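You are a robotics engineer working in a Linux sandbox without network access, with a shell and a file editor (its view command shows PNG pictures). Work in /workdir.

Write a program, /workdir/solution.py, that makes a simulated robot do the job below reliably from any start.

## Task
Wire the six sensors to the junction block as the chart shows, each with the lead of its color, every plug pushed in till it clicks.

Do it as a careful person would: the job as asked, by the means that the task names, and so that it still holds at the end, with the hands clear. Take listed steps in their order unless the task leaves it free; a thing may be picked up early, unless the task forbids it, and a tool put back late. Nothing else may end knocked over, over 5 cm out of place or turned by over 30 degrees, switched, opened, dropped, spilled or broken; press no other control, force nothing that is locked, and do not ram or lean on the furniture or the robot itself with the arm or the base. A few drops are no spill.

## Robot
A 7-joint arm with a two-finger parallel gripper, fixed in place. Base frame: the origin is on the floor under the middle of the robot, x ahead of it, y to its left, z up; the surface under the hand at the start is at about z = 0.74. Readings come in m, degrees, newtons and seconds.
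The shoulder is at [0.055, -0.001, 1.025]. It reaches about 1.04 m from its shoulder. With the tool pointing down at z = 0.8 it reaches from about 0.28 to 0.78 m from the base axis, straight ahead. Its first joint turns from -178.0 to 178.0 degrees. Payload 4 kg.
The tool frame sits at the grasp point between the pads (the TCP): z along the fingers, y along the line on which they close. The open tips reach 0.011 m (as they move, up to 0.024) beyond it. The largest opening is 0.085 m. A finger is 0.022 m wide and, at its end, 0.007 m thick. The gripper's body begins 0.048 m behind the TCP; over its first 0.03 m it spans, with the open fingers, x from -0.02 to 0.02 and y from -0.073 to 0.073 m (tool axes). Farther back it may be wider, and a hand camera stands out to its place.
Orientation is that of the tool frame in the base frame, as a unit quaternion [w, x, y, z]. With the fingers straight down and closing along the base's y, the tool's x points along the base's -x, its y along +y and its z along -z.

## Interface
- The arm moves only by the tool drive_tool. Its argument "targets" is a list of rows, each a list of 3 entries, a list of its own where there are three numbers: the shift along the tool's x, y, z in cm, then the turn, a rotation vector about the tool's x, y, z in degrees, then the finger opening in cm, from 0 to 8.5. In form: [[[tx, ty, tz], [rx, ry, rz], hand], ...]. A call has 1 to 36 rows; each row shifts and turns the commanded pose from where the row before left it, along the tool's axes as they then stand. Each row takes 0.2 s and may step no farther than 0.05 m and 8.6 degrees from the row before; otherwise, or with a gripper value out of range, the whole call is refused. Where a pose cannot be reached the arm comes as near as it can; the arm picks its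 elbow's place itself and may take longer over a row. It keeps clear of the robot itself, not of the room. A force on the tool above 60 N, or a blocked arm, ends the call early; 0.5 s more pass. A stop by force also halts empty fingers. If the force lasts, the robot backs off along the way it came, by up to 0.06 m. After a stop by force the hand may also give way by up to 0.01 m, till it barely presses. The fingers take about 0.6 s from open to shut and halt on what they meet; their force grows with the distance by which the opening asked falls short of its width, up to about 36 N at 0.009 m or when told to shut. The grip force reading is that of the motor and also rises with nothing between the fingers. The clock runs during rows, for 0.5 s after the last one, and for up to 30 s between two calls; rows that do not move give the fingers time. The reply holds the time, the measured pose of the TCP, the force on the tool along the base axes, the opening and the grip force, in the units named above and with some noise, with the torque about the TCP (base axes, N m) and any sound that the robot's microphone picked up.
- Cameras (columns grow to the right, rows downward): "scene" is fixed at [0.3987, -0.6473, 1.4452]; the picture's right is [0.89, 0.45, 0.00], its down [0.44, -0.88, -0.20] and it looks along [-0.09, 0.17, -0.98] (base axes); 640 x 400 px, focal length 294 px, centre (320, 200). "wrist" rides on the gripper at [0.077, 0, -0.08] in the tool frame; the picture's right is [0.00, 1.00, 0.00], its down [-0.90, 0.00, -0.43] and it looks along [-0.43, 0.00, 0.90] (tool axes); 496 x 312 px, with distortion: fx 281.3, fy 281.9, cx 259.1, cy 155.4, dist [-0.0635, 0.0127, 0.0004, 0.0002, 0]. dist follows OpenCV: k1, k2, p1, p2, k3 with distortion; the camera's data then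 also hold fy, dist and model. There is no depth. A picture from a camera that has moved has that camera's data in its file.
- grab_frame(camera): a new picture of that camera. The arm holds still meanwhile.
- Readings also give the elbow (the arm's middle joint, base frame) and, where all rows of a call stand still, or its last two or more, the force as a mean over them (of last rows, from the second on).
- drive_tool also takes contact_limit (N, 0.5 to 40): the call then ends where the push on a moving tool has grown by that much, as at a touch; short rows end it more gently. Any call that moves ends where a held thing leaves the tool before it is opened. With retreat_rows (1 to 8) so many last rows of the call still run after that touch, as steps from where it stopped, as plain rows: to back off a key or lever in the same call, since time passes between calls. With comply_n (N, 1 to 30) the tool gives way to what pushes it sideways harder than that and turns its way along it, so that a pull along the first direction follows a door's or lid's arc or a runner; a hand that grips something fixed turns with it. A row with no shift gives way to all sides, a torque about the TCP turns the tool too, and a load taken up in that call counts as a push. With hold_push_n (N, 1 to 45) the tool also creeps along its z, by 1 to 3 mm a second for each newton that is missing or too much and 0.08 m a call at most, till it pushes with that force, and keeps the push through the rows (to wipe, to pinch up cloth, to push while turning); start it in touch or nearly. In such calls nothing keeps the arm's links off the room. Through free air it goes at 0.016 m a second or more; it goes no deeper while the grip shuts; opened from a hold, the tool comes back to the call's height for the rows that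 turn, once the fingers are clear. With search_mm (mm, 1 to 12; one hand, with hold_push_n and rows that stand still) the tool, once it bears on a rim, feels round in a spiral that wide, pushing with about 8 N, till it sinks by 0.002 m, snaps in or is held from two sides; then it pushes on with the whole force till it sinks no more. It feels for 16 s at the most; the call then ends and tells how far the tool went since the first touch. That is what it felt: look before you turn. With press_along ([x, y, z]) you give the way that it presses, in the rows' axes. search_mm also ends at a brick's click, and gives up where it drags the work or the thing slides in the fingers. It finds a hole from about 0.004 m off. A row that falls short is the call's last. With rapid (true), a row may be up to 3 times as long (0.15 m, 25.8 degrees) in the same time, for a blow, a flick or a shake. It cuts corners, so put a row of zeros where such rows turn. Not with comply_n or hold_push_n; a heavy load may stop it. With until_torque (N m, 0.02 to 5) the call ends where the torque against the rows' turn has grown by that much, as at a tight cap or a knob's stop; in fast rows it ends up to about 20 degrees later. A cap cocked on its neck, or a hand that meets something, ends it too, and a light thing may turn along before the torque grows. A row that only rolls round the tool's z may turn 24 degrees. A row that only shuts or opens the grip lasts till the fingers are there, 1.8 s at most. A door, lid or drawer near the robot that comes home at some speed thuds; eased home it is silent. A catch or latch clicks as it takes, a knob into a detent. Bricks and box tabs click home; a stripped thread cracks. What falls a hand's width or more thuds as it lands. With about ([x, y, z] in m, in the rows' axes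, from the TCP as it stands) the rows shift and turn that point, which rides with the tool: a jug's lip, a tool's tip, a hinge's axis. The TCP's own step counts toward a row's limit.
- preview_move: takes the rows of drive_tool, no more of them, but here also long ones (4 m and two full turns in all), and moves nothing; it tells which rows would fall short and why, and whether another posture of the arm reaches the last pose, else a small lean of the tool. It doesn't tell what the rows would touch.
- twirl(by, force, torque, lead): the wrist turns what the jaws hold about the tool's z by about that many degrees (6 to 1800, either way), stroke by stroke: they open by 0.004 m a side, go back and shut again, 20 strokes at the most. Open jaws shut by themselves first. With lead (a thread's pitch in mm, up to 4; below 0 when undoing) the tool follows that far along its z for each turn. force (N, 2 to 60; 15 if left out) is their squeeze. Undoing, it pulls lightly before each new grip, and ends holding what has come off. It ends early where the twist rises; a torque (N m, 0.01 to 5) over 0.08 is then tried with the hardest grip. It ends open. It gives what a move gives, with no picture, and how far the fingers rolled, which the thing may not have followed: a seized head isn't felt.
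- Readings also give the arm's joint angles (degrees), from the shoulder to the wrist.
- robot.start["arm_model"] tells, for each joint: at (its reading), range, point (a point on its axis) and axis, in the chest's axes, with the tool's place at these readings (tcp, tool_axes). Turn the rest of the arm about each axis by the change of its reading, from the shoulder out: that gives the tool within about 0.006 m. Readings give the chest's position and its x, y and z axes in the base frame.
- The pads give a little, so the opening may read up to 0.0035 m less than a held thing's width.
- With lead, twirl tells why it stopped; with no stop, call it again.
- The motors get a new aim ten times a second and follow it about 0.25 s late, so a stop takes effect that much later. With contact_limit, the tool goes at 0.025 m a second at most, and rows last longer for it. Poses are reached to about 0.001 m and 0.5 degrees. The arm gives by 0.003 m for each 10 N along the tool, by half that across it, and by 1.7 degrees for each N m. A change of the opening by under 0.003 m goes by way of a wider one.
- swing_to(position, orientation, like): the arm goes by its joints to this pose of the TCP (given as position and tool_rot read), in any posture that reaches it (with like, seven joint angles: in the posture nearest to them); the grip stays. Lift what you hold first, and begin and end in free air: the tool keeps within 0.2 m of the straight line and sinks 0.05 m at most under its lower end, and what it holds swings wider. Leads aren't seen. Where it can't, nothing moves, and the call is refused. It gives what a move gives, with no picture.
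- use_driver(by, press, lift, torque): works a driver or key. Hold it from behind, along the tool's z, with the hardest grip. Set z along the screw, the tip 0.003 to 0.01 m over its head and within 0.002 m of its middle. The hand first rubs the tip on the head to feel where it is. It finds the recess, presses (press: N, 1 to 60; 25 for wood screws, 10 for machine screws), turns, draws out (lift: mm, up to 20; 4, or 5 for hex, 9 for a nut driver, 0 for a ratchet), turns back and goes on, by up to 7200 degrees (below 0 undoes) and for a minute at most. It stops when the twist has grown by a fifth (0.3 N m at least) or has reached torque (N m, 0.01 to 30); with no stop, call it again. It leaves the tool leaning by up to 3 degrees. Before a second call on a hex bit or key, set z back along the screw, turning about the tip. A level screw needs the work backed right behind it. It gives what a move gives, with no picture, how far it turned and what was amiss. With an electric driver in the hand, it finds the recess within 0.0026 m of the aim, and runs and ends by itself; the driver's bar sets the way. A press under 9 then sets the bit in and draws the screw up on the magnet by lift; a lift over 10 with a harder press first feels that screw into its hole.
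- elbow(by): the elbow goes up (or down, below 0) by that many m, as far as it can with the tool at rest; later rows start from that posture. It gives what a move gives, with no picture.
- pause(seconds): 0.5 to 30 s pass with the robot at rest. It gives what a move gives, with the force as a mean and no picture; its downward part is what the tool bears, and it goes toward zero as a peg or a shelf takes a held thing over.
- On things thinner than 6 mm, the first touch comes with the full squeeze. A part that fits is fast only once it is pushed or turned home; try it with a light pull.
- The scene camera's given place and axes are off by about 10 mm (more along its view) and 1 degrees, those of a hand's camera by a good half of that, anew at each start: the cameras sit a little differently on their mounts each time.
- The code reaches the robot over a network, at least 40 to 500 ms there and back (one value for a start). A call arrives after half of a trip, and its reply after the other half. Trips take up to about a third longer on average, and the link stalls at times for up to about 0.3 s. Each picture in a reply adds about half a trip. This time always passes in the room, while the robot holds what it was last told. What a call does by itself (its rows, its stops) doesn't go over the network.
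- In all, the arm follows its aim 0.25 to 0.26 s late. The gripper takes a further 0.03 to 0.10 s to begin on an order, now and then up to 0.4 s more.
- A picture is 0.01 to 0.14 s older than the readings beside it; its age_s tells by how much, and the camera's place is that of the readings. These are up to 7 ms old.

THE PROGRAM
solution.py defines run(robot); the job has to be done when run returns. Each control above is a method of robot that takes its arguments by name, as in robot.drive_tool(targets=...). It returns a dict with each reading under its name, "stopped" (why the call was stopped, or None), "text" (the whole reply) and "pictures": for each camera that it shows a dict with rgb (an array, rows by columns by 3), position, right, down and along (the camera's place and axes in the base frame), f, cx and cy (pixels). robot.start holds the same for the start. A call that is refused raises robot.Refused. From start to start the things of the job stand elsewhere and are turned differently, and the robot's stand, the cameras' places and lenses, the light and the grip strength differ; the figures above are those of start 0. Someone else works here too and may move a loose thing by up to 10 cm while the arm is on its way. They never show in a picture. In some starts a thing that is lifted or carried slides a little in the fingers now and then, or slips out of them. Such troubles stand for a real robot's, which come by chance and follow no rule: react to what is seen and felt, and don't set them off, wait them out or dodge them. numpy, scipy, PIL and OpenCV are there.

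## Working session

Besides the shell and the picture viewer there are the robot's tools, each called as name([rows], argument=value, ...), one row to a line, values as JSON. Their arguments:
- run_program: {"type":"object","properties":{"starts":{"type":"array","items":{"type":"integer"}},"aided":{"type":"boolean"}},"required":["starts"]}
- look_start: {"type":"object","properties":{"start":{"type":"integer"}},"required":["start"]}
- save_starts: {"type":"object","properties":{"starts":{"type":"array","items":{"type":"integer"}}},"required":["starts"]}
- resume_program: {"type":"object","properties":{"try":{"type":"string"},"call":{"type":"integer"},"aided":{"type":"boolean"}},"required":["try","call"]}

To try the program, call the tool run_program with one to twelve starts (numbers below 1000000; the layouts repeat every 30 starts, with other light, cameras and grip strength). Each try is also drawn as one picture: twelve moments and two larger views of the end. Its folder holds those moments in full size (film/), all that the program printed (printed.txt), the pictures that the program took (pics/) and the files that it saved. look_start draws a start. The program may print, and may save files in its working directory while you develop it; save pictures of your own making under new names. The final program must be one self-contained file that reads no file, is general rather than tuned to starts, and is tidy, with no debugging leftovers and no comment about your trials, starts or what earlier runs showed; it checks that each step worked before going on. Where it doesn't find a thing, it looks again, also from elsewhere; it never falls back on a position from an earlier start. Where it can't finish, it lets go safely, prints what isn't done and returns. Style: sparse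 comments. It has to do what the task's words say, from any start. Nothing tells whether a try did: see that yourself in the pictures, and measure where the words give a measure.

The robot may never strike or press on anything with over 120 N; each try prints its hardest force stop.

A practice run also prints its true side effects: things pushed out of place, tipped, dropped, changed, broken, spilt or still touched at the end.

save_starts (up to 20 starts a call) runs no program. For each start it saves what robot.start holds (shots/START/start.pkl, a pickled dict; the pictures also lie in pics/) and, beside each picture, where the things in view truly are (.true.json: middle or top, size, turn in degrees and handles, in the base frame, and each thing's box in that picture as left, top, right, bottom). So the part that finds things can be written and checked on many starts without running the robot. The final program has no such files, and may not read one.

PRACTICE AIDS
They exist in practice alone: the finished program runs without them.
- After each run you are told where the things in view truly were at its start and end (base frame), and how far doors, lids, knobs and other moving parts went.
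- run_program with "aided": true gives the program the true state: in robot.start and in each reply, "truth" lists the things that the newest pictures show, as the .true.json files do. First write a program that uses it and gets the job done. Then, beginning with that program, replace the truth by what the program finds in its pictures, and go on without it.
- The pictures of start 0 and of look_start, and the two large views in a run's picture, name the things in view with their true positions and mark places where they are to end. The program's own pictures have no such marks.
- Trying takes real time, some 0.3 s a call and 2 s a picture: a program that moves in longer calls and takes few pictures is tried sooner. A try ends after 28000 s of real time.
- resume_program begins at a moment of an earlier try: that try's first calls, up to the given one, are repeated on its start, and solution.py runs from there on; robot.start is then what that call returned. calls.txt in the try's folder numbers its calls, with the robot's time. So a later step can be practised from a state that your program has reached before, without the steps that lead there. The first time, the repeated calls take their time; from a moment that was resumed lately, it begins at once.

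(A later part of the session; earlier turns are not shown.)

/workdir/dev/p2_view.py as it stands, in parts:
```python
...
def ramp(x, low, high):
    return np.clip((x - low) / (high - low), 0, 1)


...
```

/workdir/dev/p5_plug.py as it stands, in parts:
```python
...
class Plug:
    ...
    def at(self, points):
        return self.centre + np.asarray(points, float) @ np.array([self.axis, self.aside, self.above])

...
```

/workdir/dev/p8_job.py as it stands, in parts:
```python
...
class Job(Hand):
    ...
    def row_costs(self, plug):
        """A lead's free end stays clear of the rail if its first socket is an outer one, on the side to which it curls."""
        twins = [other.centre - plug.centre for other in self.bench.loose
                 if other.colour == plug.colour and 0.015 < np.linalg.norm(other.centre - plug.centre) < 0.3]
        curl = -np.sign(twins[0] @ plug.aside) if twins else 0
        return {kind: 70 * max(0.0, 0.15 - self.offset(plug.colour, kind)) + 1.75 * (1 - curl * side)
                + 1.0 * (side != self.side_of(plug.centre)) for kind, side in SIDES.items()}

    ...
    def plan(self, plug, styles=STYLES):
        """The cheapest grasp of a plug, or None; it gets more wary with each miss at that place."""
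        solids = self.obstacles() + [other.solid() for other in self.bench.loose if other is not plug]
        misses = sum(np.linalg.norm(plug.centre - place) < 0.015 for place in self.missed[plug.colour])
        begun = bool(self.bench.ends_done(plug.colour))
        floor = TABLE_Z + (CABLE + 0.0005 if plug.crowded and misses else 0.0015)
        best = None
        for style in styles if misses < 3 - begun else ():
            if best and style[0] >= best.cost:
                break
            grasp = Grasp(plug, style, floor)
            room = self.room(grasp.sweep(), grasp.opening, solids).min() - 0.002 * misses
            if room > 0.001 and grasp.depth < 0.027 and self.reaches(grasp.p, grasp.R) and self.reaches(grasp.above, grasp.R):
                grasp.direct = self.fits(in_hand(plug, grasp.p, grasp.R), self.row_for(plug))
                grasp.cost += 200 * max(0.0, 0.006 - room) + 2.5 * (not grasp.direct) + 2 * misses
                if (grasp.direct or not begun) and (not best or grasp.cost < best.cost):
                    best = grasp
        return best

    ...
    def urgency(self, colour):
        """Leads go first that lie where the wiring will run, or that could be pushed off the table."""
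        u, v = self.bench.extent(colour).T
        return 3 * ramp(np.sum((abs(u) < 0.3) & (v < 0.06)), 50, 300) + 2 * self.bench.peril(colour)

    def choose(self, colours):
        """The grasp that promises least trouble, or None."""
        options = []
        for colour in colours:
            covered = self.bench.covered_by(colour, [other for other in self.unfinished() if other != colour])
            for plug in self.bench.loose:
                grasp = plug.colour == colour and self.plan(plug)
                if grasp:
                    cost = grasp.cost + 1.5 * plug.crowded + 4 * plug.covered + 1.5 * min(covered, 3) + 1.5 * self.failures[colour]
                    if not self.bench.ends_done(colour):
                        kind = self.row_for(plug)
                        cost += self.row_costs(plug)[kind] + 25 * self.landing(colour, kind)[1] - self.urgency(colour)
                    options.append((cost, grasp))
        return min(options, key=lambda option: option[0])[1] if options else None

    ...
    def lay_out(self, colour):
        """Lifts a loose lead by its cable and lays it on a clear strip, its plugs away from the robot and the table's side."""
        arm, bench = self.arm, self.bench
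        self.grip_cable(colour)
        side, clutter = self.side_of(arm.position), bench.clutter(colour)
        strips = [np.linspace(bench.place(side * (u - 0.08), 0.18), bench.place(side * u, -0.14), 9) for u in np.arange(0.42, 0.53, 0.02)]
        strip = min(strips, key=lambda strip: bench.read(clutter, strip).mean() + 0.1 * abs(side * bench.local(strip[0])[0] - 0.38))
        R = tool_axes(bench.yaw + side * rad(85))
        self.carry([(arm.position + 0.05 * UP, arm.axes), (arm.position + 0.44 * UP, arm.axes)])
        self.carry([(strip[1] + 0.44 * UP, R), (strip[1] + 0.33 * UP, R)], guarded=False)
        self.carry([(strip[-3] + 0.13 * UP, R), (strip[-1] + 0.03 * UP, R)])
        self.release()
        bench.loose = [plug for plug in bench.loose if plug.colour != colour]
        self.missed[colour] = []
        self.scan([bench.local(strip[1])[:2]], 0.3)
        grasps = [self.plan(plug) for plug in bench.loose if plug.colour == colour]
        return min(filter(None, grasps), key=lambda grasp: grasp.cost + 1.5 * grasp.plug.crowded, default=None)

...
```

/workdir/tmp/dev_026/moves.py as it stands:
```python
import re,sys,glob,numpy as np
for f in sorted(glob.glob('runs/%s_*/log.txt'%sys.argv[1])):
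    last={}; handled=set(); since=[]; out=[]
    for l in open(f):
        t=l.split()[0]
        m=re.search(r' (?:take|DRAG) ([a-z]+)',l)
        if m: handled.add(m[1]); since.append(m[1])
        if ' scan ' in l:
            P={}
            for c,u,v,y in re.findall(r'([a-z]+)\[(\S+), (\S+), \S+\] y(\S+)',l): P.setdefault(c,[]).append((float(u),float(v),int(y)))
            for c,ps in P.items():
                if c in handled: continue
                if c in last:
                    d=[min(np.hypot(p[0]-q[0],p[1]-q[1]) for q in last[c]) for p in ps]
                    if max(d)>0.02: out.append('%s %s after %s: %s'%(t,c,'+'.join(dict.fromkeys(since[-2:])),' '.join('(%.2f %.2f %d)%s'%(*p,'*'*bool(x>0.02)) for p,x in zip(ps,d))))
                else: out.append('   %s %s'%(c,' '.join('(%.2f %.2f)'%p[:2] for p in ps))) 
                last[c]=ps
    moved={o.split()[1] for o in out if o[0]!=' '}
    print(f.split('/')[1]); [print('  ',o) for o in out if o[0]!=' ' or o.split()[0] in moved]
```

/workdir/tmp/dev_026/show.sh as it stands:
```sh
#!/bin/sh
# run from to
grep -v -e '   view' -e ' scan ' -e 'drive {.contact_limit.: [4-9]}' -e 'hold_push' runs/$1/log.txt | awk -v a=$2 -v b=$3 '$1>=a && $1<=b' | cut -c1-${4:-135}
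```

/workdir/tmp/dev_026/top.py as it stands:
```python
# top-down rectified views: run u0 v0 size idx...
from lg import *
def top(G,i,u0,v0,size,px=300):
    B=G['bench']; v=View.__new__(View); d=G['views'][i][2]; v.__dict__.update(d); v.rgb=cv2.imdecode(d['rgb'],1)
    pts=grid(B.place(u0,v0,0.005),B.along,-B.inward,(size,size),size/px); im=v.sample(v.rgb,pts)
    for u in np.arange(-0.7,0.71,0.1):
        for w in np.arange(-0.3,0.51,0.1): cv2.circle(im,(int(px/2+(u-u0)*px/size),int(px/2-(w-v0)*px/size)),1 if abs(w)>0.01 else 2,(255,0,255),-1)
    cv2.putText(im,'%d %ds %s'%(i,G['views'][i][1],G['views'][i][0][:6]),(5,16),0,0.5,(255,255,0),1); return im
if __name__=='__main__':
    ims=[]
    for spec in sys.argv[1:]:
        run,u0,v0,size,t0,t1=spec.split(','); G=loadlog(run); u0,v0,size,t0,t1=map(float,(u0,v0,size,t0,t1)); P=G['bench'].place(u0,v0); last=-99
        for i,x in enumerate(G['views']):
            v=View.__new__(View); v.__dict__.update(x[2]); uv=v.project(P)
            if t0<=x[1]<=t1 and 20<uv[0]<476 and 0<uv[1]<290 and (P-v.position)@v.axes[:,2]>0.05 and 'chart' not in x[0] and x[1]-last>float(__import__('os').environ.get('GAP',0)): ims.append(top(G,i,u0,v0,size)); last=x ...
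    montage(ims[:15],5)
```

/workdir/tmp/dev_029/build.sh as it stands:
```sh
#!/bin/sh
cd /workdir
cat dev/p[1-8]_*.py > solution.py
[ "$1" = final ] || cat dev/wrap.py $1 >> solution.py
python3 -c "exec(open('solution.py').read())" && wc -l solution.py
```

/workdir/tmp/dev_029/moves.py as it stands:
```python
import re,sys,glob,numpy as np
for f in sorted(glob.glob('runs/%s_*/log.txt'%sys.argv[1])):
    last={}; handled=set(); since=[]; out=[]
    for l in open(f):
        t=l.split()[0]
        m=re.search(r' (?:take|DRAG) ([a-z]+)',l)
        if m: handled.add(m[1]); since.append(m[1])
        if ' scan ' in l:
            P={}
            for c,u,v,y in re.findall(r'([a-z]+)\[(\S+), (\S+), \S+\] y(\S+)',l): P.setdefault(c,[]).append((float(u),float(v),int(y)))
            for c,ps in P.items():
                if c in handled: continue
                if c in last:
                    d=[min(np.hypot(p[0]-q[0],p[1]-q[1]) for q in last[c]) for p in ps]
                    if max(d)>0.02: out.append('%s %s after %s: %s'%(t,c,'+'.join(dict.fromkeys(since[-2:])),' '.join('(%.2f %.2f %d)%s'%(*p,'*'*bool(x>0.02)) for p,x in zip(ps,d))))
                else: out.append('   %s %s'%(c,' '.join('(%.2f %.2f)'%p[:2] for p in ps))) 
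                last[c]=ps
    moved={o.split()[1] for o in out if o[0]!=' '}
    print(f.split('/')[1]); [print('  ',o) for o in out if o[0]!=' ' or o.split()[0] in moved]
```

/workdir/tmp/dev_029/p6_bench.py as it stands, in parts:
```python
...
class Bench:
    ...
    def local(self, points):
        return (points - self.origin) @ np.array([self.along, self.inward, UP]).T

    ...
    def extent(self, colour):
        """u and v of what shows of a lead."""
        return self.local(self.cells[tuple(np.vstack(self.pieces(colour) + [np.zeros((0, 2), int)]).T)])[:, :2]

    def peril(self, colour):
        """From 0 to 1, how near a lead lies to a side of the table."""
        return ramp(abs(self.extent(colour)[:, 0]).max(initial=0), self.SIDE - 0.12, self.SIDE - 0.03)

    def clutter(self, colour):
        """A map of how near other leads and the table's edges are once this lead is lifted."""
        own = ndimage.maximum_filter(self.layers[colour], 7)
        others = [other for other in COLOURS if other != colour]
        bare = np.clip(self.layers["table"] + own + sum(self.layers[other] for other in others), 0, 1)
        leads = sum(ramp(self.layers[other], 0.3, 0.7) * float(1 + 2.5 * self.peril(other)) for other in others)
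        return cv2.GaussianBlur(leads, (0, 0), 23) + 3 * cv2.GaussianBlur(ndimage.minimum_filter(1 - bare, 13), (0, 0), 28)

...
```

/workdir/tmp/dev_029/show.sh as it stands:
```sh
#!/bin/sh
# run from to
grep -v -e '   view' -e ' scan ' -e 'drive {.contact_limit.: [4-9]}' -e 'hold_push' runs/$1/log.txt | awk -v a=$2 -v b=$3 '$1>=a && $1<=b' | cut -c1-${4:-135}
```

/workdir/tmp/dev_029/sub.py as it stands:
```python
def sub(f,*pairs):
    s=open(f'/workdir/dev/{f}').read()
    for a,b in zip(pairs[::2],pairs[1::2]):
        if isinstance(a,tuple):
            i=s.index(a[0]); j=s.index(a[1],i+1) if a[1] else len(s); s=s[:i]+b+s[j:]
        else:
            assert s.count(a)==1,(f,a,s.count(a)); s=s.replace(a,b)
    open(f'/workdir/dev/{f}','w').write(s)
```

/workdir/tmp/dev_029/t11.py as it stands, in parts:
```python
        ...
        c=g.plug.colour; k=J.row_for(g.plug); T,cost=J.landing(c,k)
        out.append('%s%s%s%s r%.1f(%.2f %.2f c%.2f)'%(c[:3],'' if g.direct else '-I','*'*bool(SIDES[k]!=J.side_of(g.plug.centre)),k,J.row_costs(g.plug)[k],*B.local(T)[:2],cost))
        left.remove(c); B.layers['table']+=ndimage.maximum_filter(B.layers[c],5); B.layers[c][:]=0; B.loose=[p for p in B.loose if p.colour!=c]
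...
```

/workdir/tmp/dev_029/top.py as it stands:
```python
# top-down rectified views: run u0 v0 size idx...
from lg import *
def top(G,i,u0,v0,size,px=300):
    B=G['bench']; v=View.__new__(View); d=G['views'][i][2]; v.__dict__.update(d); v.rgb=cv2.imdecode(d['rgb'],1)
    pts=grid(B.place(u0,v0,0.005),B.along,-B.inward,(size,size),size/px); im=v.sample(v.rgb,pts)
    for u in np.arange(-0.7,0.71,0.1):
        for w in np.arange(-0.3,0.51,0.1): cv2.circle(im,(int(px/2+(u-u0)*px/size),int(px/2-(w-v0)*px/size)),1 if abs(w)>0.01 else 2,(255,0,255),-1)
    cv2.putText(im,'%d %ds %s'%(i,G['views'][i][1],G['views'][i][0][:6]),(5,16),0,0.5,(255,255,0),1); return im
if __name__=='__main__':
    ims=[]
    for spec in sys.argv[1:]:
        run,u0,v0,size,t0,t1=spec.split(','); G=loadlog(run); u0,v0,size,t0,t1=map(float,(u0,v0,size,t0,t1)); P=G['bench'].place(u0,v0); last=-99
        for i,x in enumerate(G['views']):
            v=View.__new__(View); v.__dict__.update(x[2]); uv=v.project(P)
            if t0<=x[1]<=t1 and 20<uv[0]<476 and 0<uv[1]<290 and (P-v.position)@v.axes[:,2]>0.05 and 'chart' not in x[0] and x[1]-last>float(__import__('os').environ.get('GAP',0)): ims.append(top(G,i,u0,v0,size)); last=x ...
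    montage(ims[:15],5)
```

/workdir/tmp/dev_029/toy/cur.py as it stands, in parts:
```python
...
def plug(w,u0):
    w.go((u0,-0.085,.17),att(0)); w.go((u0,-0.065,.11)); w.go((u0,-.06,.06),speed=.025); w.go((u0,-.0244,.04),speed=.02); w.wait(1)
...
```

resume_program(try="029_start76", call=540)

```text
start 76: the program ran to its end; ended at 2317 s after 414 calls; force stops 0; side effects: none; picture: runs/032_start76/film.png
truly, at the start (base frame, m): yellow lead middle [0.593, -0.226, 0.745]; yellow plug middle [0.689, -0.132, 0.748], turned -56.0 degrees; yellow plug middle [0.714, -0.169, 0.748], turned -56.0 degrees; green lead middle [0.365, 0.628, 0.743]; green plug middle [0.493, 0.668, 0.747], turned -82.0 degrees; green plug middle [0.499, 0.623, 0.747], turned -82.0 degrees; orange lead middle [0.539, -0.44, 0.743]; orange plug middle [0.67, -0.413, 0.747], turned -88.0 degrees; orange plug middle [0.672, -0.458, 0.747], turned -88.0 degrees; blue lead middle [0.468, 0.399, 0.743]; blue plug middle [0.576, 0.451, 0.747], turned -54.0 degrees; blue plug middle [0.602, 0.415, 0.747], turned -54.0 degrees; red lead middle [0.61, 0.563, 0.743]; red plug middle [0.745, 0.564, 0.747], turned -99.0 degrees; white lead middle [0.611, -0.202, 0.744]; white plug middle [0.734, -0.254, 0.747], turned -122.0 degrees
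truly, at the end (base frame, m): yellow lead middle [0.346, 0.446, 0.749]; yellow plug middle [0.47, 0.575, 0.747], turned -57.0 degrees; yellow plug middle [0.456, 0.349, 0.779], turned -89.0 degrees; green lead middle [0.376, 0.139, 0.763]; green plug middle [0.456, -0.03, 0.78], turned -90.0 degrees; green plug middle [0.456, 0.309, 0.78], turned -89.0 degrees; orange lead middle [0.356, 0.16, 0.761]; orange plug middle [0.456, 0.05, 0.78], turned -90.0 degrees; orange plug middle [0.457, 0.27, 0.78], turned -89.0 degrees; blue lead middle [0.387, 0.065, 0.759]; blue plug middle [0.456, -0.11, 0.78], turned -91.0 degrees; blue plug middle [0.457, 0.23, 0.78], turned -90.0 degrees; red lead middle [0.374, 0.021, 0.766]; red plug middle [0.456, -0.15, 0.78], turned -91.0 degrees; red plug middle [0.457, 0.19, 0.78], turned -90.0 degrees; white lead middle [0.401, -0.318, 0.746]
the fingers missed
the fingers missed
['white[0.36, 0.143, 0.007] y9 p0 b0.88 n0.84', 'white[0.396, 0.149, 0.007] y13 p0 b0.90 n0.85'] moved [30.  5.  0.] in 3.4 s; took at 9.9 0.0153 c[-1.6, -0.0, 20.3] pitch0.2 yaw-0.0 c[-12.7, 0.4, 19.8] pitch-0.8 yaw0.1
['white[0.35, 0.101, 0.007] y29 p0 b0.88 n0.83'] moved [ 0. -0.  0.] in 4.2 s; took at 12.9 0.0147 c[0.8, 0.0, 17.8] pitch-0.4 yaw-0.0 c[-2.5, 0.2, 17.6] pitch-1.1 yaw0.0
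['white[0.495, 0.067, 0.007] y-48 p0 b0.82 n0.85 crowded', 'white[0.5, 0.047, 0.007] y-40 p0 b0.81 n0.89 crowded'] no grasp
['white[0.352, 0.077, 0.007] y24 p0 b0.89 n0.86', 'white[0.314, -0.015, 0.007] y26 p0 b0.85 n0.56'] moved [-0. -1.  0.] in 3.7 s; took at 12.2 0.0148 c[0.4, -0.0, 18.6] pitch-0.3 yaw0.0 c[-0.1, -0.1, 18.5] pitch-0.2 yaw-0.0
['white[0.317, 0.139, 0.007] y43 p0 b0.85 n0.81'] moved [16. 26.  0.] in 4.1 s; took at 10.3 0.0149 c[-1.2, 0.0, 18.2] pitch0.0 yaw0.0 c[-1.9, -0.0, 18.1] pitch-0.3 yaw0.0
['white[0.346, 0.024, 0.007] y67 p0 b0.86 n0.95', 'white[0.312, 0.016, 0.007] y22 p0 b0.73 n0.51 crowded'] moved [-1. -1.  0.] in 5.4 s; took at 12.2 0.0151 c[0.2, -0.0, 19.1] pitch0.1 yaw-0.0 c[0.2, 0.1, 18.9] pitch-0.4 yaw0.1
['white[0.298, 0.108, 0.007] y46 p0 b0.85 n0.82', 'white[0.314, 0.054, 0.007] y2 p0 b0.90 n0.89'] moved [7. 7. 0.] in 4.6 s; took at 10.7 0.0152 c[0.4, -0.0, 17.6] pitch0.1 yaw0.0 c[-12.1, 0.2, 17.2] pitch-1.6 yaw0.1
['white[0.321, 0.045, 0.007] y19 p0 b0.90 n0.87', 'white[0.363, 0.03, 0.007] y64 p0 b0.89 n0.89'] moved [-0. -1.  0.] in 5.3 s; took at 14.9 0.0152 c[0.6, -0.0, 18.6] pitch0.2 yaw0.0 c[-0.4, -0.3, 18.5] pitch-0.2 yaw-0.1
['white[0.273, 0.088, 0.007] y47 p0 b0.88 n0.83', 'white[0.302, 0.018, 0.007] y-1 p0 b0.59 n0.87'] moved [1. 1. 0.] in 4.8 s; took at 11.4 0.0168 c[-0.8, -0.0, 23.6] pitch-0.3 yaw-0.0 c[-1.5, 0.2, 23.3] pitch-0.7 yaw0.4
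['white[0.348, 0.022, 0.007] y67 p0 b0.88 n0.90', 'white[0.311, -0.011, 0.007] y21 p0 b0.85 n0.54'] moved [ 0. -0.  0.] in 5.1 s; took at 13.5 0.0153 c[0.4, 0.0, 18.5] pitch-0.2 yaw0.0 c[-0.2, -0.0, 18.3] pitch-0.8 yaw-0.1
Not wired: the white lead
cpu 53 views 61 2309.9  ['1389:drag white', '1407:close_on:the fingers missed', '1414:drag white', '1432:close_on:the fingers missed', '1439:drag white', '1527:drag white', '1617:drag white', '1697:drag white', '1787:drag white', '1874:drag white', '1964:drag white', '2052:drag white', '2143:drag white', '2231:drag white']
```

```bash
cd /workdir/dev; python3 - <<'EOF'
from sub import sub
sub('p6_bench.py', ('    def peril(self, colour):', '    def clutter'), '''    def peril(self, colour):
        """From 0 to 1, how near a lead lies or points to a side of the table; once touched, it tends to slide plugs first."""
        ahead = [self.local(plug.at([0.15, 0, 0]))[0] for plug in self.loose if plug.colour == colour]
        return ramp(np.abs([*self.extent(colour)[:, 0], *ahead]).max(initial=0), self.SIDE - 0.17, self.SIDE)

''')
sub('p8_job.py', "return 3 * ramp(np.sum((abs(u) < 0.3) & (v < 0.06)), 50, 300) + 2 * self.bench.peril(colour)", "return 4 * ramp(np.sum((abs(u) < 0.3) & (v < 0.06)), 50, 300) + 10 * self.bench.peril(colour)",
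 "2.5 * (not grasp.direct)", "2 * (not grasp.direct)", "np.arange(0.42, 0.53, 0.02)", "np.arange(0.44, 0.53, 0.02)", "[0] - 0.38))", "[0] - 0.4))")
EOF
cd ..; dev/build.sh; ls runs | tr '\n' ' '; sed -i "s/r%.1f(%.2f %.2f c%.2f)'%(/p%.1f v%d (%.2f %.2f c%.2f)'%(/; s/J.row_costs(g.plug)\[k\],\*B/B.peril(c),B.covered_by(c,[o for o in left if o!=c]),*B/" dev/t11.py; (python3 dev/t11.py 029_start67 029_start82 029_start34 029_start76 029_start62 029_start71 > tmp/o1 2>&1 &  python3 dev/t11.py 026_start31 026_start32 026_start37 026_start41 026_start46 026_start52 > tmp/o2 2>&1; wait); cat tmp/o1 tmp/o2 | cut -c1-230
```

```text
1781 solution.py
002_start1 004_start0 005_start0 005_start1 005_start11 005_start15 005_start19 005_start21 005_start22 005_start25 005_start26 005_start28 005_start4 005_start8 006_start0 007_start0 008_start0 009_start0 010_start0 011_start0 013_start22 014_start16 014_start19 014_start2 014_start25 014_start4 014_start7 015_start0 016_start0 018_start2 019_start16 019_start2 019_start25 019_start7 020_start16 020_start2 020_start25 021_start16 021_start2 021_start7 022_start11 022_start16 022_start19 022_start2 022_start22 022_start25 022_start4 022_start7 023_start19 023_start22 023_start4 024_start22 024_start4 025_start2 026_start31 026_start32 026_start37 026_start41 026_start46 026_start52 027_start25 028_start4 029_start34 029_start62 029_start67 029_start71 029_start76 029_start82 030_start76 031_start76 032_start76 029_start67 whiX p1.0 v0 (0.41 -0.02 c0.00) greS p1.0 v0 (-0.38 -0.06 c0.03) red*X p0.5 v0 (0.41 -0.02 c0.00) ora-I*S p0.6 v0 (-0.44 -0.03 c0.01) yel*S p0.0 v0 (-0.44 -0.03 c0.01) blu*X p0.0 v0 (0.41 -0.02 c0.00) 15s
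029_start82 greS p1.0 v0 (-0.49 -0.06 c0.06) whiX p0.7 v0 (0.40 -0.04 c0.01) ora*S p0.6 v0 (-0.38 -0.05 c0.08) yel*S p0.0 v0 (-0.51 -0.05 c0.05) red*X p0.2 v0 (0.41 -0.02 c0.00) blu*X p0.0 v0 (0.41 -0.02 c0.00) 10s
029_start34 greS p0.5 v0 (-0.41 -0.02 c0.00) red*X p0.9 v0 (0.46 -0.05 c0.03) whiX p0.3 v0 (0.45 -0.05 c0.03) ora*S p0.5 v0 (-0.41 -0.02 c0.00) yel*S p0.0 v0 (-0.41 -0.02 c0.00) blu*X p0.0 v0 (0.41 -0.02 c0.00) 15s
029_start76 greS p0.9 v0 (-0.41 -0.02 c0.00) ora*S p0.8 v0 (-0.41 -0.02 c0.00) blu*X p0.0 v0 (0.41 -0.02 c0.01) whiX p0.8 v3 (0.41 -0.02 c0.01) red*X p0.4 v0 (0.41 -0.02 c0.01) yel*S p0.0 v0 (-0.41 -0.02 c0.00) 23s
029_start62 ora*S p1.0 v0 (-0.41 -0.02 c0.00) whiX p0.8 v0 (0.41 -0.02 c0.00) greS p0.9 v0 (-0.41 -0.02 c0.00) yel*S p0.0 v0 (-0.41 -0.02 c0.00) red*X p0.4 v0 (0.41 -0.02 c0.00) blu*X p0.0 v0 (0.41 -0.02 c0.00) 8s
029_start71 greS p0.7 v1 (-0.41 -0.04 c0.02) red*X p0.7 v0 (0.46 -0.05 c0.02) whiX p0.4 v0 (0.45 -0.04 c0.02) ora-I*S p0.6 v0 (-0.43 -0.03 c0.01) yel*S p0.0 v0 (-0.43 -0.02 c0.01) blu*X p0.0 v0 (0.41 -0.02 c0.00) 20s
026_start31 greS p0.7 v0 (-0.47 -0.04 c0.02) whiX p0.3 v0 (0.45 -0.05 c0.02) ora*S p0.3 v0 (-0.45 -0.05 c0.02) yel*S p0.0 v0 (-0.47 -0.04 c0.02) red*X p0.2 v1 (0.41 -0.02 c0.00) blu*X p0.0 v0 (0.41 -0.02 c0.00) 11s
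026_start32 ora*S p1.0 v0 (-0.41 -0.02 c0.00) whiX p0.8 v0 (0.41 -0.02 c0.00) greS p0.9 v0 (-0.41 -0.02 c0.00) yel*S p0.0 v0 (-0.41 -0.02 c0.00) red*X p0.4 v0 (0.41 -0.02 c0.00) blu*X p0.0 v0 (0.41 -0.02 c0.00) 11s
026_start37 greS p1.0 v0 (-0.38 -0.06 c0.04) whiX p0.8 v0 (0.41 -0.02 c0.00) red*X p0.5 v0 (0.41 -0.02 c0.00) ora-I*S p0.6 v0 (-0.44 -0.03 c0.01) yel*S p0.0 v0 (-0.44 -0.03 c0.01) blu*X p0.0 v0 (0.41 -0.02 c0.00) 16s
026_start41 greS p0.7 v1 (-0.41 -0.03 c0.02) red*X p0.7 v0 (0.46 -0.05 c0.02) whiX p0.4 v0 (0.45 -0.04 c0.02) ora-I*S p0.6 v0 (-0.43 -0.03 c0.01) yel*S p0.0 v0 (-0.43 -0.02 c0.01) blu*X p0.0 v0 (0.41 -0.02 c0.00) 21s
026_start46 greS p0.9 v0 (-0.41 -0.02 c0.00) ora*S p0.8 v0 (-0.41 -0.02 c0.00) blu*X p0.0 v0 (0.41 -0.02 c0.00) whiX p0.8 v3 (0.41 -0.02 c0.00) red*X p0.4 v0 (0.41 -0.02 c0.00) yel*S p0.0 v0 (-0.41 -0.02 c0.00) 22s
026_start52 greS p1.0 v0 (-0.49 -0.06 c0.06) whiX p0.7 v0 (0.40 -0.04 c0.01) ora*S p0.6 v0 (-0.38 -0.06 c0.09) yel*S p0.0 v0 (-0.51 -0.05 c0.05) red*X p0.2 v0 (0.41 -0.02 c0.00) blu*X p0.0 v0 (0.41 -0.02 c0.00) 10s
```

```bash
cd /workdir/dev; python3 - <<'EOF'
from sub import sub
sub('p6_bench.py', ('        ahead = [self.local(plug.at([0.15', '    def clutter'), '''        ends = [self.local(plug.at([s, 0, 0]))[0] for plug in self.loose if plug.colour == colour for s in (0.15, -0.22)]
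        return ramp(np.abs(ends).max(initial=0), self.SIDE - 0.17, self.SIDE)

''')
EOF
cd ..; dev/build.sh; (python3 dev/t11.py 029_start67 029_start82 029_start34  > tmp/o1 2>&1 &  python3 dev/t11.py 029_start76 029_start62 029_start71 > tmp/o2 2>&1; wait); cat tmp/o1 tmp/o2 | cut -c1-230
```

```text
1781 solution.py
029_start67 greS p1.0 v0 (-0.38 -0.06 c0.03) whiX p0.3 v0 (0.41 -0.02 c0.00) red*X p0.4 v0 (0.41 -0.02 c0.00) yel*S p0.0 v0 (-0.44 -0.03 c0.01) ora-I*S p0.6 v0 (-0.44 -0.03 c0.01) blu*X p0.0 v0 (0.41 -0.02 c0.00) 14s
029_start82 greS p1.0 v0 (-0.49 -0.05 c0.06) ora*S p0.6 v0 (-0.38 -0.05 c0.08) yel*S p0.0 v0 (-0.51 -0.05 c0.05) whiX p0.1 v0 (0.41 -0.02 c0.00) red*X p0.1 v0 (0.41 -0.02 c0.00) blu*X p0.0 v0 (0.41 -0.02 c0.00) 8s
029_start34 greS p0.5 v0 (-0.41 -0.02 c0.00) red*X p1.0 v0 (0.46 -0.05 c0.03) whiX p0.3 v0 (0.45 -0.05 c0.03) ora*S p0.5 v0 (-0.41 -0.02 c0.00) yel*S p0.0 v0 (-0.41 -0.02 c0.00) blu*X p0.0 v0 (0.41 -0.02 c0.00) 13s
029_start76 greS p0.9 v0 (-0.41 -0.02 c0.00) ora*S p0.8 v0 (-0.41 -0.02 c0.00) blu*X p0.0 v0 (0.41 -0.02 c0.01) red*X p0.4 v0 (0.41 -0.02 c0.01) whiX p0.2 v3 (0.41 -0.02 c0.01) yel*S p0.0 v0 (-0.41 -0.02 c0.00) 17s
029_start62 ora*S p1.0 v0 (-0.41 -0.02 c0.00) greS p1.0 v0 (-0.41 -0.02 c0.00) red*X p0.8 v0 (0.49 -0.04 c0.03) yel*S p0.0 v0 (-0.41 -0.02 c0.00) whiX p0.0 v0 (0.41 -0.02 c0.00) blu*X p0.0 v0 (0.41 -0.02 c0.00) 7s
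029_start71 greS p0.8 v1 (-0.41 -0.04 c0.02) red*X p0.7 v0 (0.46 -0.05 c0.02) whiX p0.2 v0 (0.45 -0.04 c0.02) ora-I*S p0.7 v0 (-0.43 -0.03 c0.01) yel*S p0.0 v0 (-0.43 -0.02 c0.01) blu*X p0.0 v0 (0.41 -0.02 c0.00) 20s
```

```bash
cd /workdir/dev; python3 - <<'EOF'
from sub import sub
sub('p8_job.py', "cost = grasp.cost + 1.5 * plug.crowded + 4 * plug.covered + 1.5 * min(covered, 3) + 1.5 * self.failures[colour]",
 "cost = 0.4 * grasp.cost + 0.8 * plug.crowded + 4 * plug.covered + 1.2 * min(covered, 3) + 1.5 * self.failures[colour]",
 "cost += self.row_costs(plug)[kind] + 25", "cost += 0.4 * self.row_costs(plug)[kind] + 25")
EOF
cd ..; dev/build.sh; (python3 dev/t11.py 029_start67 029_start82 029_start34  > tmp/o1 2>&1 &  python3 dev/t11.py 029_start76 029_start62 029_start71 > tmp/o2 2>&1; wait); cat tmp/o1 tmp/o2 | cut -c1-230
```

```text
1781 solution.py
029_start67 greS p1.0 v0 (-0.38 -0.06 c0.03) red*X p0.4 v0 (0.39 -0.05 c0.03) ora-I*S p0.6 v0 (-0.44 -0.03 c0.01) whiX p0.3 v0 (0.41 -0.02 c0.00) yel*S p0.0 v0 (-0.44 -0.03 c0.01) blu*X p0.0 v0 (0.41 -0.02 c0.00) 12s
029_start82 greS p1.0 v0 (-0.49 -0.05 c0.06) ora*S p0.6 v0 (-0.38 -0.05 c0.08) yel*S p0.0 v0 (-0.51 -0.05 c0.05) whiX p0.1 v0 (0.41 -0.02 c0.00) red*X p0.1 v0 (0.41 -0.02 c0.00) blu*X p0.0 v0 (0.41 -0.02 c0.00) 9s
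029_start34 red*X p1.0 v2 (0.46 -0.05 c0.03) greS p0.5 v0 (-0.41 -0.02 c0.00) ora*S p0.5 v0 (-0.41 -0.02 c0.00) whiX p0.3 v0 (0.45 -0.04 c0.02) yel*S p0.0 v0 (-0.41 -0.02 c0.00) blu*X p0.0 v0 (0.41 -0.02 c0.00) 11s
029_start76 greS p0.9 v0 (-0.41 -0.02 c0.00) ora*S p0.8 v0 (-0.41 -0.02 c0.00) blu*X p0.0 v0 (0.41 -0.02 c0.01) red*X p0.4 v0 (0.41 -0.02 c0.01) whiX p0.2 v3 (0.41 -0.02 c0.01) yel*S p0.0 v0 (-0.41 -0.02 c0.00) 17s
029_start62 ora*S p1.0 v0 (-0.41 -0.02 c0.00) greS p1.0 v0 (-0.41 -0.02 c0.00) red*X p0.8 v0 (0.49 -0.04 c0.03) yel*S p0.0 v0 (-0.41 -0.02 c0.00) whiX p0.0 v0 (0.41 -0.02 c0.00) blu*X p0.0 v0 (0.41 -0.02 c0.00) 6s
029_start71 greS p0.8 v1 (-0.41 -0.04 c0.02) red*X p0.7 v0 (0.46 -0.05 c0.02) ora-I*S p0.7 v0 (-0.43 -0.03 c0.01) whiX p0.2 v0 (0.45 -0.03 c0.02) yel*S p0.0 v0 (-0.43 -0.02 c0.01) blu*X p0.0 v0 (0.41 -0.02 c0.00) 17s
```

run_program(starts=[112,64,106,97,49,55])

```text
start 112: the program ran to its end; ended at 2001 s after 800 calls; force stops 0; side effects: none; picture: runs/033_start112/film.png
truly, at the start (base frame, m): yellow lead middle [0.19, -0.505, 0.776]; green lead middle [0.829, 0.012, 0.742]; green plug middle [0.885, -0.11, 0.747], turned -165.0 degrees; green plug middle [0.841, -0.122, 0.747], turned -165.0 degrees; orange lead middle [0.127, -0.727, 0.743]; blue lead middle [0.664, -0.143, 0.743]; blue plug middle [0.776, -0.217, 0.747], turned -133.0 degrees; blue plug middle [0.745, -0.25, 0.747], turned -133.0 degrees; red lead middle [0.621, -0.022, 0.743]; red plug middle [0.733, -0.096, 0.747], turned -133.0 degrees; red plug middle [0.703, -0.129, 0.747], turned -133.0 degrees; white lead middle [0.098, -0.649, 0.743]; white plug middle [0.227, -0.686, 0.747], turned -116.0 degrees; white plug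 middle [0.207, -0.727, 0.747], turned -116.0 degrees; wiring chart middle [0.577, -0.465, 0.873], turned -115.0 degrees
truly, at the end (base frame, m): yellow lead middle [0.331, -0.206, 0.768]; yellow plug middle [0.259, -0.386, 0.781], turned -135.0 degrees; yellow plug middle [0.499, -0.146, 0.78], turned -134.0 degrees; green lead middle [0.293, -0.238, 0.764]; green plug middle [0.231, -0.414, 0.781], turned -136.0 degrees; green plug middle [0.471, -0.174, 0.78], turned -134.0 degrees; orange lead middle [0.302, -0.209, 0.764]; orange plug middle [0.287, -0.358, 0.78], turned -136.0 degrees; orange plug middle [0.443, -0.203, 0.78], turned -135.0 degrees; blue lead middle [0.235, -0.287, 0.767]; blue plug middle [0.175, -0.471, 0.78], turned -136.0 degrees; blue plug middle [0.414, -0.231, 0.779], turned -134.0 degrees; red lead middle [0.02, -0.503, 0.75]; red plug middle [0.146, -0.5, 0.78], turned -135.0 degrees; red plug middle [0.072, -0.672, 0.748], turned -153.0 degrees; white lead middle [0.209, -0.294, 0.769]
ABORTED
cpu 192 views 154 1998.2  ['491:pick_up:the plug is hemmed in', '529:pick_up:the plug is hemmed in', '666:search yellow', '678:over yellow', '761:search yellow', '772:over yellow', '953:pick_up:the plug is hemmed in', '1185:push False []', '1234:search white', '1305:drag white', "1384:close_on:something is in the fingers' way", '1582:search red', '1623:drag red', '1697:search red', '1760:pick_up:the plug is hemmed in', '1781:search red', '1830:drag red']

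start 64: the program ran to its end; ended at 1296 s after 636 calls; force stops 0; side effects: cw green lead a on the floor; cw green lead b on the floor; cw red lead a on the floor; cw red lead b on the floor; picture: runs/033_start64/film.png
truly, at the start (base frame, m): yellow lead middle [0.099, -0.56, 0.744]; yellow plug middle [0.221, -0.59, 0.747], turned -150.0 degrees; yellow plug middle [0.182, -0.612, 0.747], turned -150.0 degrees; green lead middle [0.743, -0.093, 0.745]; green plug middle [0.83, -0.194, 0.747], turned -151.0 degrees; green plug middle [0.79, -0.216, 0.747], turned -151.0 degrees; orange lead middle [0.094, -0.744, 0.743]; orange plug middle [0.192, -0.835, 0.747], turned -143.0 degrees; orange plug middle [0.156, -0.862, 0.747], turned -143.0 degrees; blue lead middle [0.609, -0.203, 0.743]; blue plug middle [0.664, -0.316, 0.747], turned -149.0 degrees; blue plug middle [0.625, -0.339, 0.747], turned -149.0 degrees; red lead middle [0.73, 0.011, 0.743]; red plug middle [0.78, -0.113, 0.747], turned -167.0 degrees; red plug middle [0.736, -0.123, 0.747], turned -167.0 degrees; white lead middle [0.206, -0.637, 0.745]
truly, at the end (base frame, m): yellow lead middle [0.33, -0.228, 0.769]; yellow plug middle [0.259, -0.386, 0.78], turned -135.0 degrees; yellow plug middle [0.499, -0.146, 0.78], turned -134.0 degrees; orange lead middle [0.297, -0.21, 0.758]; orange plug middle [0.288, -0.358, 0.78], turned -136.0 degrees; orange plug middle [0.443, -0.203, 0.78], turned -135.0 degrees; blue lead middle [0.235, -0.292, 0.768]; blue plug middle [0.174, -0.471, 0.78], turned -136.0 degrees; blue plug middle [0.415, -0.231, 0.78], turned -135.0 degrees; white lead middle [0.213, -0.305, 0.761]; white plug middle [0.202, -0.443,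 0.781], turned -135.0 degrees; white plug middle [0.358, -0.287, 0.781], turned -135.0 degrees; wiring chart middle [0.527, -0.611, 0.873], turned -152.0 degrees
ABORTED
cpu 127 views 143 1295.5  ['181:carry:the lead caught or slipped', '182:carry:the lead caught or slipped', '183:carry:the lead caught or slipped', '184:carry:the lead caught or slipped', '184:wire:the lead caught or slipped', '185:carry:the lead caught or slipped', '926:search green', '1031:drag green', '1031:grip_cable:the lead offers no hold', '1054:search red', '1163:drag red', '1163:grip_cable:the lead offers no hold', '1187:search green', '1295:drag green', '1295:grip_cable:the lead offers no hold']

start 106: the program ran to its end; ended at 2004 s after 815 calls; force stops 0; side effects: none; picture: runs/033_start106/film.png
truly, at the start (base frame, m): yellow lead middle [0.593, -0.226, 0.745]; yellow plug middle [0.689, -0.132, 0.748], turned -56.0 degrees; yellow plug middle [0.714, -0.169, 0.748], turned -56.0 degrees; green lead middle [0.365, 0.628, 0.743]; green plug middle [0.493, 0.668, 0.747], turned -82.0 degrees; green plug middle [0.499, 0.623, 0.747], turned -82.0 degrees; orange lead middle [0.539, -0.44, 0.743]; orange plug middle [0.67, -0.413, 0.747], turned -88.0 degrees; orange plug middle [0.672, -0.458, 0.747], turned -88.0 degrees; blue lead middle [0.468, 0.399, 0.743]; blue plug middle [0.576, 0.451, 0.747], turned -54.0 degrees; blue plug middle [0.602, 0.415, 0.747], turned -54.0 degrees; red lead middle [0.61, 0.563, 0.743]; red plug middle [0.745, 0.564, 0.747], turned -99.0 degrees; red plug middle [0.738, 0.52, 0.747], turned -99.0 degrees; white lead middle [0.611, -0.202, 0.744]
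truly, at the end (base frame, m): yellow lead middle [0.336, -0.436, 0.76]; yellow plug middle [0.338, -0.308, 0.748], turned -87.0 degrees; yellow plug middle [0.363, -0.31, 0.75], turned -58.0 degrees; green lead middle [0.377, 0.138, 0.761]; green plug middle [0.456, -0.03, 0.781], turned -91.0 degrees; orange lead middle [0.356, 0.16, 0.761]; orange plug middle [0.456, 0.05, 0.78], turned -90.0 degrees; blue lead middle [0.382, 0.064, 0.762]; blue plug middle [0.456, -0.11, 0.78], turned -91.0 degrees; red lead middle [0.391, 0.022, 0.781]; red plug middle [0.456, -0.149, 0.781], turned 87.0 degrees; white lead middle [0.355, 0.038, 0.763]; white plug middle [0.456, -0.07, 0.781], turned -90.0 degrees
ABORTED
cpu 233 views 171 1973.1  ['837:search yellow', '877:drag yellow', '949:search red', '991:drag red', "1108:close_on:something is in the fingers' way", "1153:close_on:something is in the fingers' way", "1196:close_on:something is in the fingers' way", '1221:search red', '1259:drag red', '1327:search red', '1369:pick_up:the plug is hemmed in', '1390:search red', '1438:pick_up:the plug is hemmed in', '1472:pick_up:the plug is hemmed in', '1500:search red', '1557:drag red', '1653:setdown', '1843:search yellow', '1883:drag yellow', '1951:search yellow']

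start 97: the program ran to its end; ended at 2004 s after 777 calls; force stops 0; side effects: cw white lead a is still touched; picture: runs/033_start97/film.png
truly, at the start (base frame, m): yellow lead middle [0.53, -0.368, 0.743]; yellow plug middle [0.663, -0.34, 0.747], turned -93.0 degrees; yellow plug middle [0.661, -0.385, 0.747], turned -93.0 degrees; green lead middle [0.379, 0.429, 0.745]; green plug middle [0.494, 0.5, 0.747], turned -68.0 degrees; green plug middle [0.509, 0.457, 0.749], turned -67.0 degrees; orange lead middle [0.618, -0.541, 0.743]; orange plug middle [0.75, -0.515, 0.747], turned -114.0 degrees; orange plug middle [0.732, -0.556, 0.747], turned -114.0 degrees; blue lead middle [0.555, 0.291, 0.743]; blue plug middle [0.687, 0.269, 0.747], turned -109.0 degrees; blue plug middle [0.672, 0.226, 0.747], turned -109.0 degrees; red lead middle [0.472, 0.42, 0.743]; red plug middle [0.608, 0.431, 0.747], turned -93.0 degrees; red plug middle [0.599, 0.387, 0.747], turned -90.0 degrees; white lead middle [0.519, -0.5, 0.743]
truly, at the end (base frame, m): yellow lead middle [0.375, 0.029, 0.765]; yellow plug middle [0.456, -0.14, 0.781], turned -90.0 degrees; yellow plug middle [0.456, 0.199, 0.781], turned -89.0 degrees; green lead middle [0.377, -0.011, 0.763]; green plug middle [0.456, -0.18, 0.781], turned -91.0 degrees; green plug middle [0.456, 0.159, 0.781], turned -89.0 degrees; orange lead middle [0.356, 0.003, 0.766]; orange plug middle [0.456, -0.1, 0.78], turned -90.0 degrees; orange plug middle [0.456, 0.12, 0.781], turned -89.0 degrees; blue lead middle [0.374, -0.09, 0.765]; blue plug middle [0.456, -0.26, 0.78], turned -91.0 degrees; blue plug middle [0.456, 0.08, 0.781], turned -89.0 degrees; red lead middle [0.373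, -0.128, 0.767]; red plug middle [0.456, -0.3, 0.781], turned -91.0 degrees; red plug middle [0.456, 0.04, 0.78], turned -90.0 degrees; white lead middle [0.355, -0.107, 0.787]
ABORTED
cpu 220 views 153 1980.0  ['197:push False []', '204:reseat', '342:setdown', '392:setdown', '597:pick_up:the plug is hemmed in', '831:pick_up:the plug is hemmed in', '1058:pick_up:the plug is hemmed in', '1080:search white', '1155:drag white', '1226:pick_up:the plug is hemmed in', '1250:search white', '1326:drag white', '1405:pick_up:the plug is hemmed in', '1432:search red', '1475:drag red', '1716:search white', '1777:drag white', '1922:push False []', '1929:reseat', '1953:push False []']

start 49: the program ran to its end; ended at 1331 s after 501 calls; force stops 0; side effects: none; picture: runs/033_start49/film.png
truly, at the start (base frame, m): yellow lead middle [0.627, 0.127, 0.743]; yellow plug middle [0.726, 0.219, 0.747], turned -80.0 degrees; yellow plug middle [0.734, 0.175, 0.747], turned -80.0 degrees; green lead middle [0.164, 0.711, 0.743]; orange lead middle [0.717, -0.151, 0.743]; orange plug middle [0.783, -0.034, 0.747], turned -39.0 degrees; orange plug middle [0.818, -0.063, 0.747], turned -39.0 degrees; red lead middle [0.074, 0.517, 0.743]; white lead middle [0.759, 0.161, 0.743]; white plug middle [0.819, 0.281, 0.747], turned -65.0 degrees; white plug middle [0.838, 0.24, 0.747], turned -65.0 degrees
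truly, at the end (base frame, m): yellow lead middle [0.287, 0.323, 0.764]; yellow plug middle [0.457, 0.259, 0.78], turned -45.0 degrees; yellow plug middle [0.217, 0.499, 0.78], turned -44.0 degrees; green lead middle [0.308, 0.292, 0.769]; green plug middle [0.485, 0.231, 0.781], turned -45.0 degrees; green plug middle [0.245, 0.471, 0.781], turned -45.0 degrees; orange lead middle [0.281, 0.297, 0.756]; orange plug middle [0.429, 0.288, 0.78], turned -45.0 degrees; orange plug middle [0.273, 0.443, 0.78], turned -45.0 degrees; blue lead middle [0.362, 0.241, 0.766]; blue plug middle [0.542, 0.175, 0.78], turned -46.0 degrees; blue plug middle [0.301, 0.415, 0.78], turned -45.0 degrees; red lead middle [0.392, 0.207, 0.779]; red plug middle [0.33, 0.386, 0.781], turned 136.0 degrees; red plug middle [0.57, 0.146, 0.779], turned 135.0 degrees; white lead middle [0.368, 0.212, 0.758]
All six sensors are wired.
cpu 79 views 84 1327.4  ['1051:search red', '1090:drag red']

start 55: the program ran to its end; ended at 1326 s after 548 calls; force stops 0; side effects: none; picture: runs/033_start55/film.png
truly, at the start (base frame, m): yellow lead middle [0.583, 0.105, 0.744]; yellow plug middle [0.688, 0.19, 0.747], turned -66.0 degrees; yellow plug middle [0.707, 0.149, 0.747], turned -66.0 degrees; green lead middle [0.044, 0.75, 0.743]; green plug middle [0.141, 0.843, 0.747], turned -56.0 degrees; green plug middle [0.167, 0.806, 0.747], turned -56.0 degrees; orange lead middle [0.699, -0.138, 0.743]; orange plug middle [0.752, -0.016, 0.747], turned -33.0 degrees; orange plug middle [0.79, -0.04, 0.747], turned -33.0 degrees; blue lead middle [0.257, 0.611, 0.744]; blue plug middle [0.376, 0.668, 0.747], turned -69.0 degrees; blue plug middle [0.392, 0.626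, 0.747], turned -69.0 degrees; red lead middle [0.225, 0.675, 0.743]; red plug middle [0.312, 0.777, 0.747], turned -50.0 degrees; red plug middle [0.341, 0.742, 0.747], turned -50.0 degrees; white lead middle [0.817, 0.129, 0.743]
truly, at the end (base frame, m): yellow lead middle [0.282, 0.321, 0.772]; yellow plug middle [0.457, 0.259, 0.781], turned -45.0 degrees; yellow plug middle [0.217, 0.499, 0.78], turned -44.0 degrees; green lead middle [0.308, 0.293, 0.762]; green plug middle [0.485, 0.231, 0.781], turned -46.0 degrees; green plug middle [0.245, 0.471, 0.78], turned -44.0 degrees; orange lead middle [0.279, 0.295, 0.76]; orange plug middle [0.428, 0.287, 0.781], turned -45.0 degrees; orange plug middle [0.273, 0.443, 0.78], turned -45.0 degrees; blue lead middle [0.361, 0.232, 0.775]; blue plug middle [0.542, 0.175, 0.78], turned -45.0 degrees; blue plug middle [0.301, 0.414, 0.781], turned -45.0 degrees; red lead middle [0.391, 0.209, 0.769]; red plug middle [0.57, 0.146, 0.78], turned -46.0 degrees; red plug middle [0.33, 0.386, 0.781], turned -45.0 degrees; white lead middle [0.365, 0.209, 0.762]
All six sensors are wired.
cpu 91 views 93 1323.2  ['691:carry:the lead caught or slipped', '718:setdown', '753:sight:the plug is not where it was']
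```

```bash
cd /workdir; dev/show.sh 033_start64 100 260 200; python3 dev/moves.py 033; python3 -c "
import cv2,glob
f=sorted(glob.glob('runs/033_start64/film/*'));print(f)"; GAP=0 python3 dev/top.py 033_start64,-0.40,0.1,0.6,100,330
```

```text
 109.7 prepared {'yellow': (0, 1), 'green': (1, 2), 'orange': (2, 0), 'blue': (3, 4), 'red': (4, 5), 'white': (5, 3)} [-0.0015  0.0028 -0.0073  0.0008  0.0078 -0.0044]
 130.8 WIRE red[-0.475, 0.152, 0.007] y-32 p0 b0.91 n0.83 flip1 tilt10 roll0 op0.026 cost0.3 direct []
 147.8  sight red[-0.475, 0.152, 0.007] y-32 p0 b0.94 n0.88 crowded
 147.8  take red[-0.475, 0.152, 0.007] y-32 p0 b0.94 n0.88 crowded flip1 tilt10 roll0 op0.026 cost0.3 direct 
 159.8  took 0.0159 c[-0.9, 0.0, 20.7] pitch9.9 yaw-0.0 off [-0.  -0.4  1.1]
 181.3 !! TROUBLE in carry the lead caught or slipped | stopped in row 32: the force on the tool changed by as much as was asked; the commanded pose now lies on the row's line, as far along as the too
 182.9 !! TROUBLE in carry the lead caught or slipped | stopped in row 2: the force on the tool changed by as much as was asked; the commanded pose now lies on the row's line, as far along as the tool
 183.8 !! TROUBLE in carry the lead caught or slipped | stopped in row 1: the force on the tool changed by as much as was asked; the commanded pose now lies on the row's line, as far along as the tool
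 184.6 !! TROUBLE in carry the lead caught or slipped | stopped in row 1: the force on the tool changed by as much as was asked; the commanded pose now lies on the row's line, as far along as the tool
 184.6 !! TROUBLE in wire the lead caught or slipped | stopped in row 1: the force on the tool changed by as much as was asked; the commanded pose now lies on the row's line, as far along as the tool 
 185.5 !! TROUBLE in carry the lead caught or slipped | stopped in row 1: the force on the tool changed by as much as was asked; the commanded pose now lies on the row's line, as far along as the tool
 187.6      drive {} stop= heard=thud F=[0.07, -0.13, -0.15] w=0.0235 j= 
 189.1      drive {} stop= heard=thud, thud, thud, thud F=[0.4, -0.4, -0.6] w=0.0235 j= 
 205.8 WIRE orange[0.499, 0.24, 0.007] y-7 p0 b0.94 n0.67 flip1 tilt20 roll-16 op0.026 cost2.7 direct []
 218.2  sight orange[0.499, 0.24, 0.007] y-7 p0 b0.94 n0.86
 218.2  take orange[0.499, 0.24, 0.007] y-7 p0 b0.94 n0.86 flip1 tilt20 roll-16 op0.026 cost2.7 direct 
 224.6  took 0.0164 c[-4.2, -0.0, 27.0] pitch20.0 yaw0.0 off [ 0.6  0.  -0.1]
033_start106
      blue (-0.35 0.10) (-0.31 0.12)
      red (-0.42 0.26) (-0.47 0.26)
   397.8 blue after green+orange: (-0.38 0.09 51)* (-0.31 0.12 36)
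   983.8 red after white+yellow: (-0.37 0.49 -5)*
033_start112
      red (-0.41 0.11) (-0.45 0.10)
      yellow (0.33 0.06) (0.30 0.09)
      white (0.33 0.17) (0.37 0.18)
   395.1 white after green+orange: (0.32 0.18 16) (0.33 0.20 26)*
   477.5 red after orange: (-0.52 0.12 12)*
   550.0 yellow after orange: (0.33 0.06 -32) (0.30 0.09 -36) (0.17 0.02 158)*
033_start49
      red (-0.36 0.02) (-0.40 0.01)
      white (0.37 0.23) (0.33 0.25)
   432.5 white after orange+yellow: (0.58 0.13 -98)* (0.58 0.18 -96)*
   765.9 red after white+green: (-0.53 0.10 28)* (-0.42 0.15 15)*
033_start55
      blue (-0.26 0.21) (-0.22 0.19)
   772.7 blue after white+yellow: (-0.26 0.21 -24) (-0.22 0.21 -24)*
033_start64
033_start97
      red (-0.44 0.12) (-0.48 0.13)
      white (0.42 0.17) (0.47 0.17)
   303.5 red after green: (-0.47 0.15 13)*
   353.3 white after green+orange: (0.42 0.18 3) (0.44 0.18 11)*
['runs/033_start64/film/00_0s.png', 'runs/033_start64/film/01_40s.png', 'runs/033_start64/film/02_101s.png', 'runs/033_start64/film/03_129s.png', 'runs/033_start64/film/04_202s.png', 'runs/033_start64/film/05_299s.png', 'runs/033_start64/film/06_436s.png', 'runs/033_start64/film/07_605s.png', 'runs/033_start64/film/08_836s.png', 'runs/033_start64/film/09_981s.png', 'runs/033_start64/film/10_1148s.png', 'runs/033_start64/film/11_1296s.png']
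```

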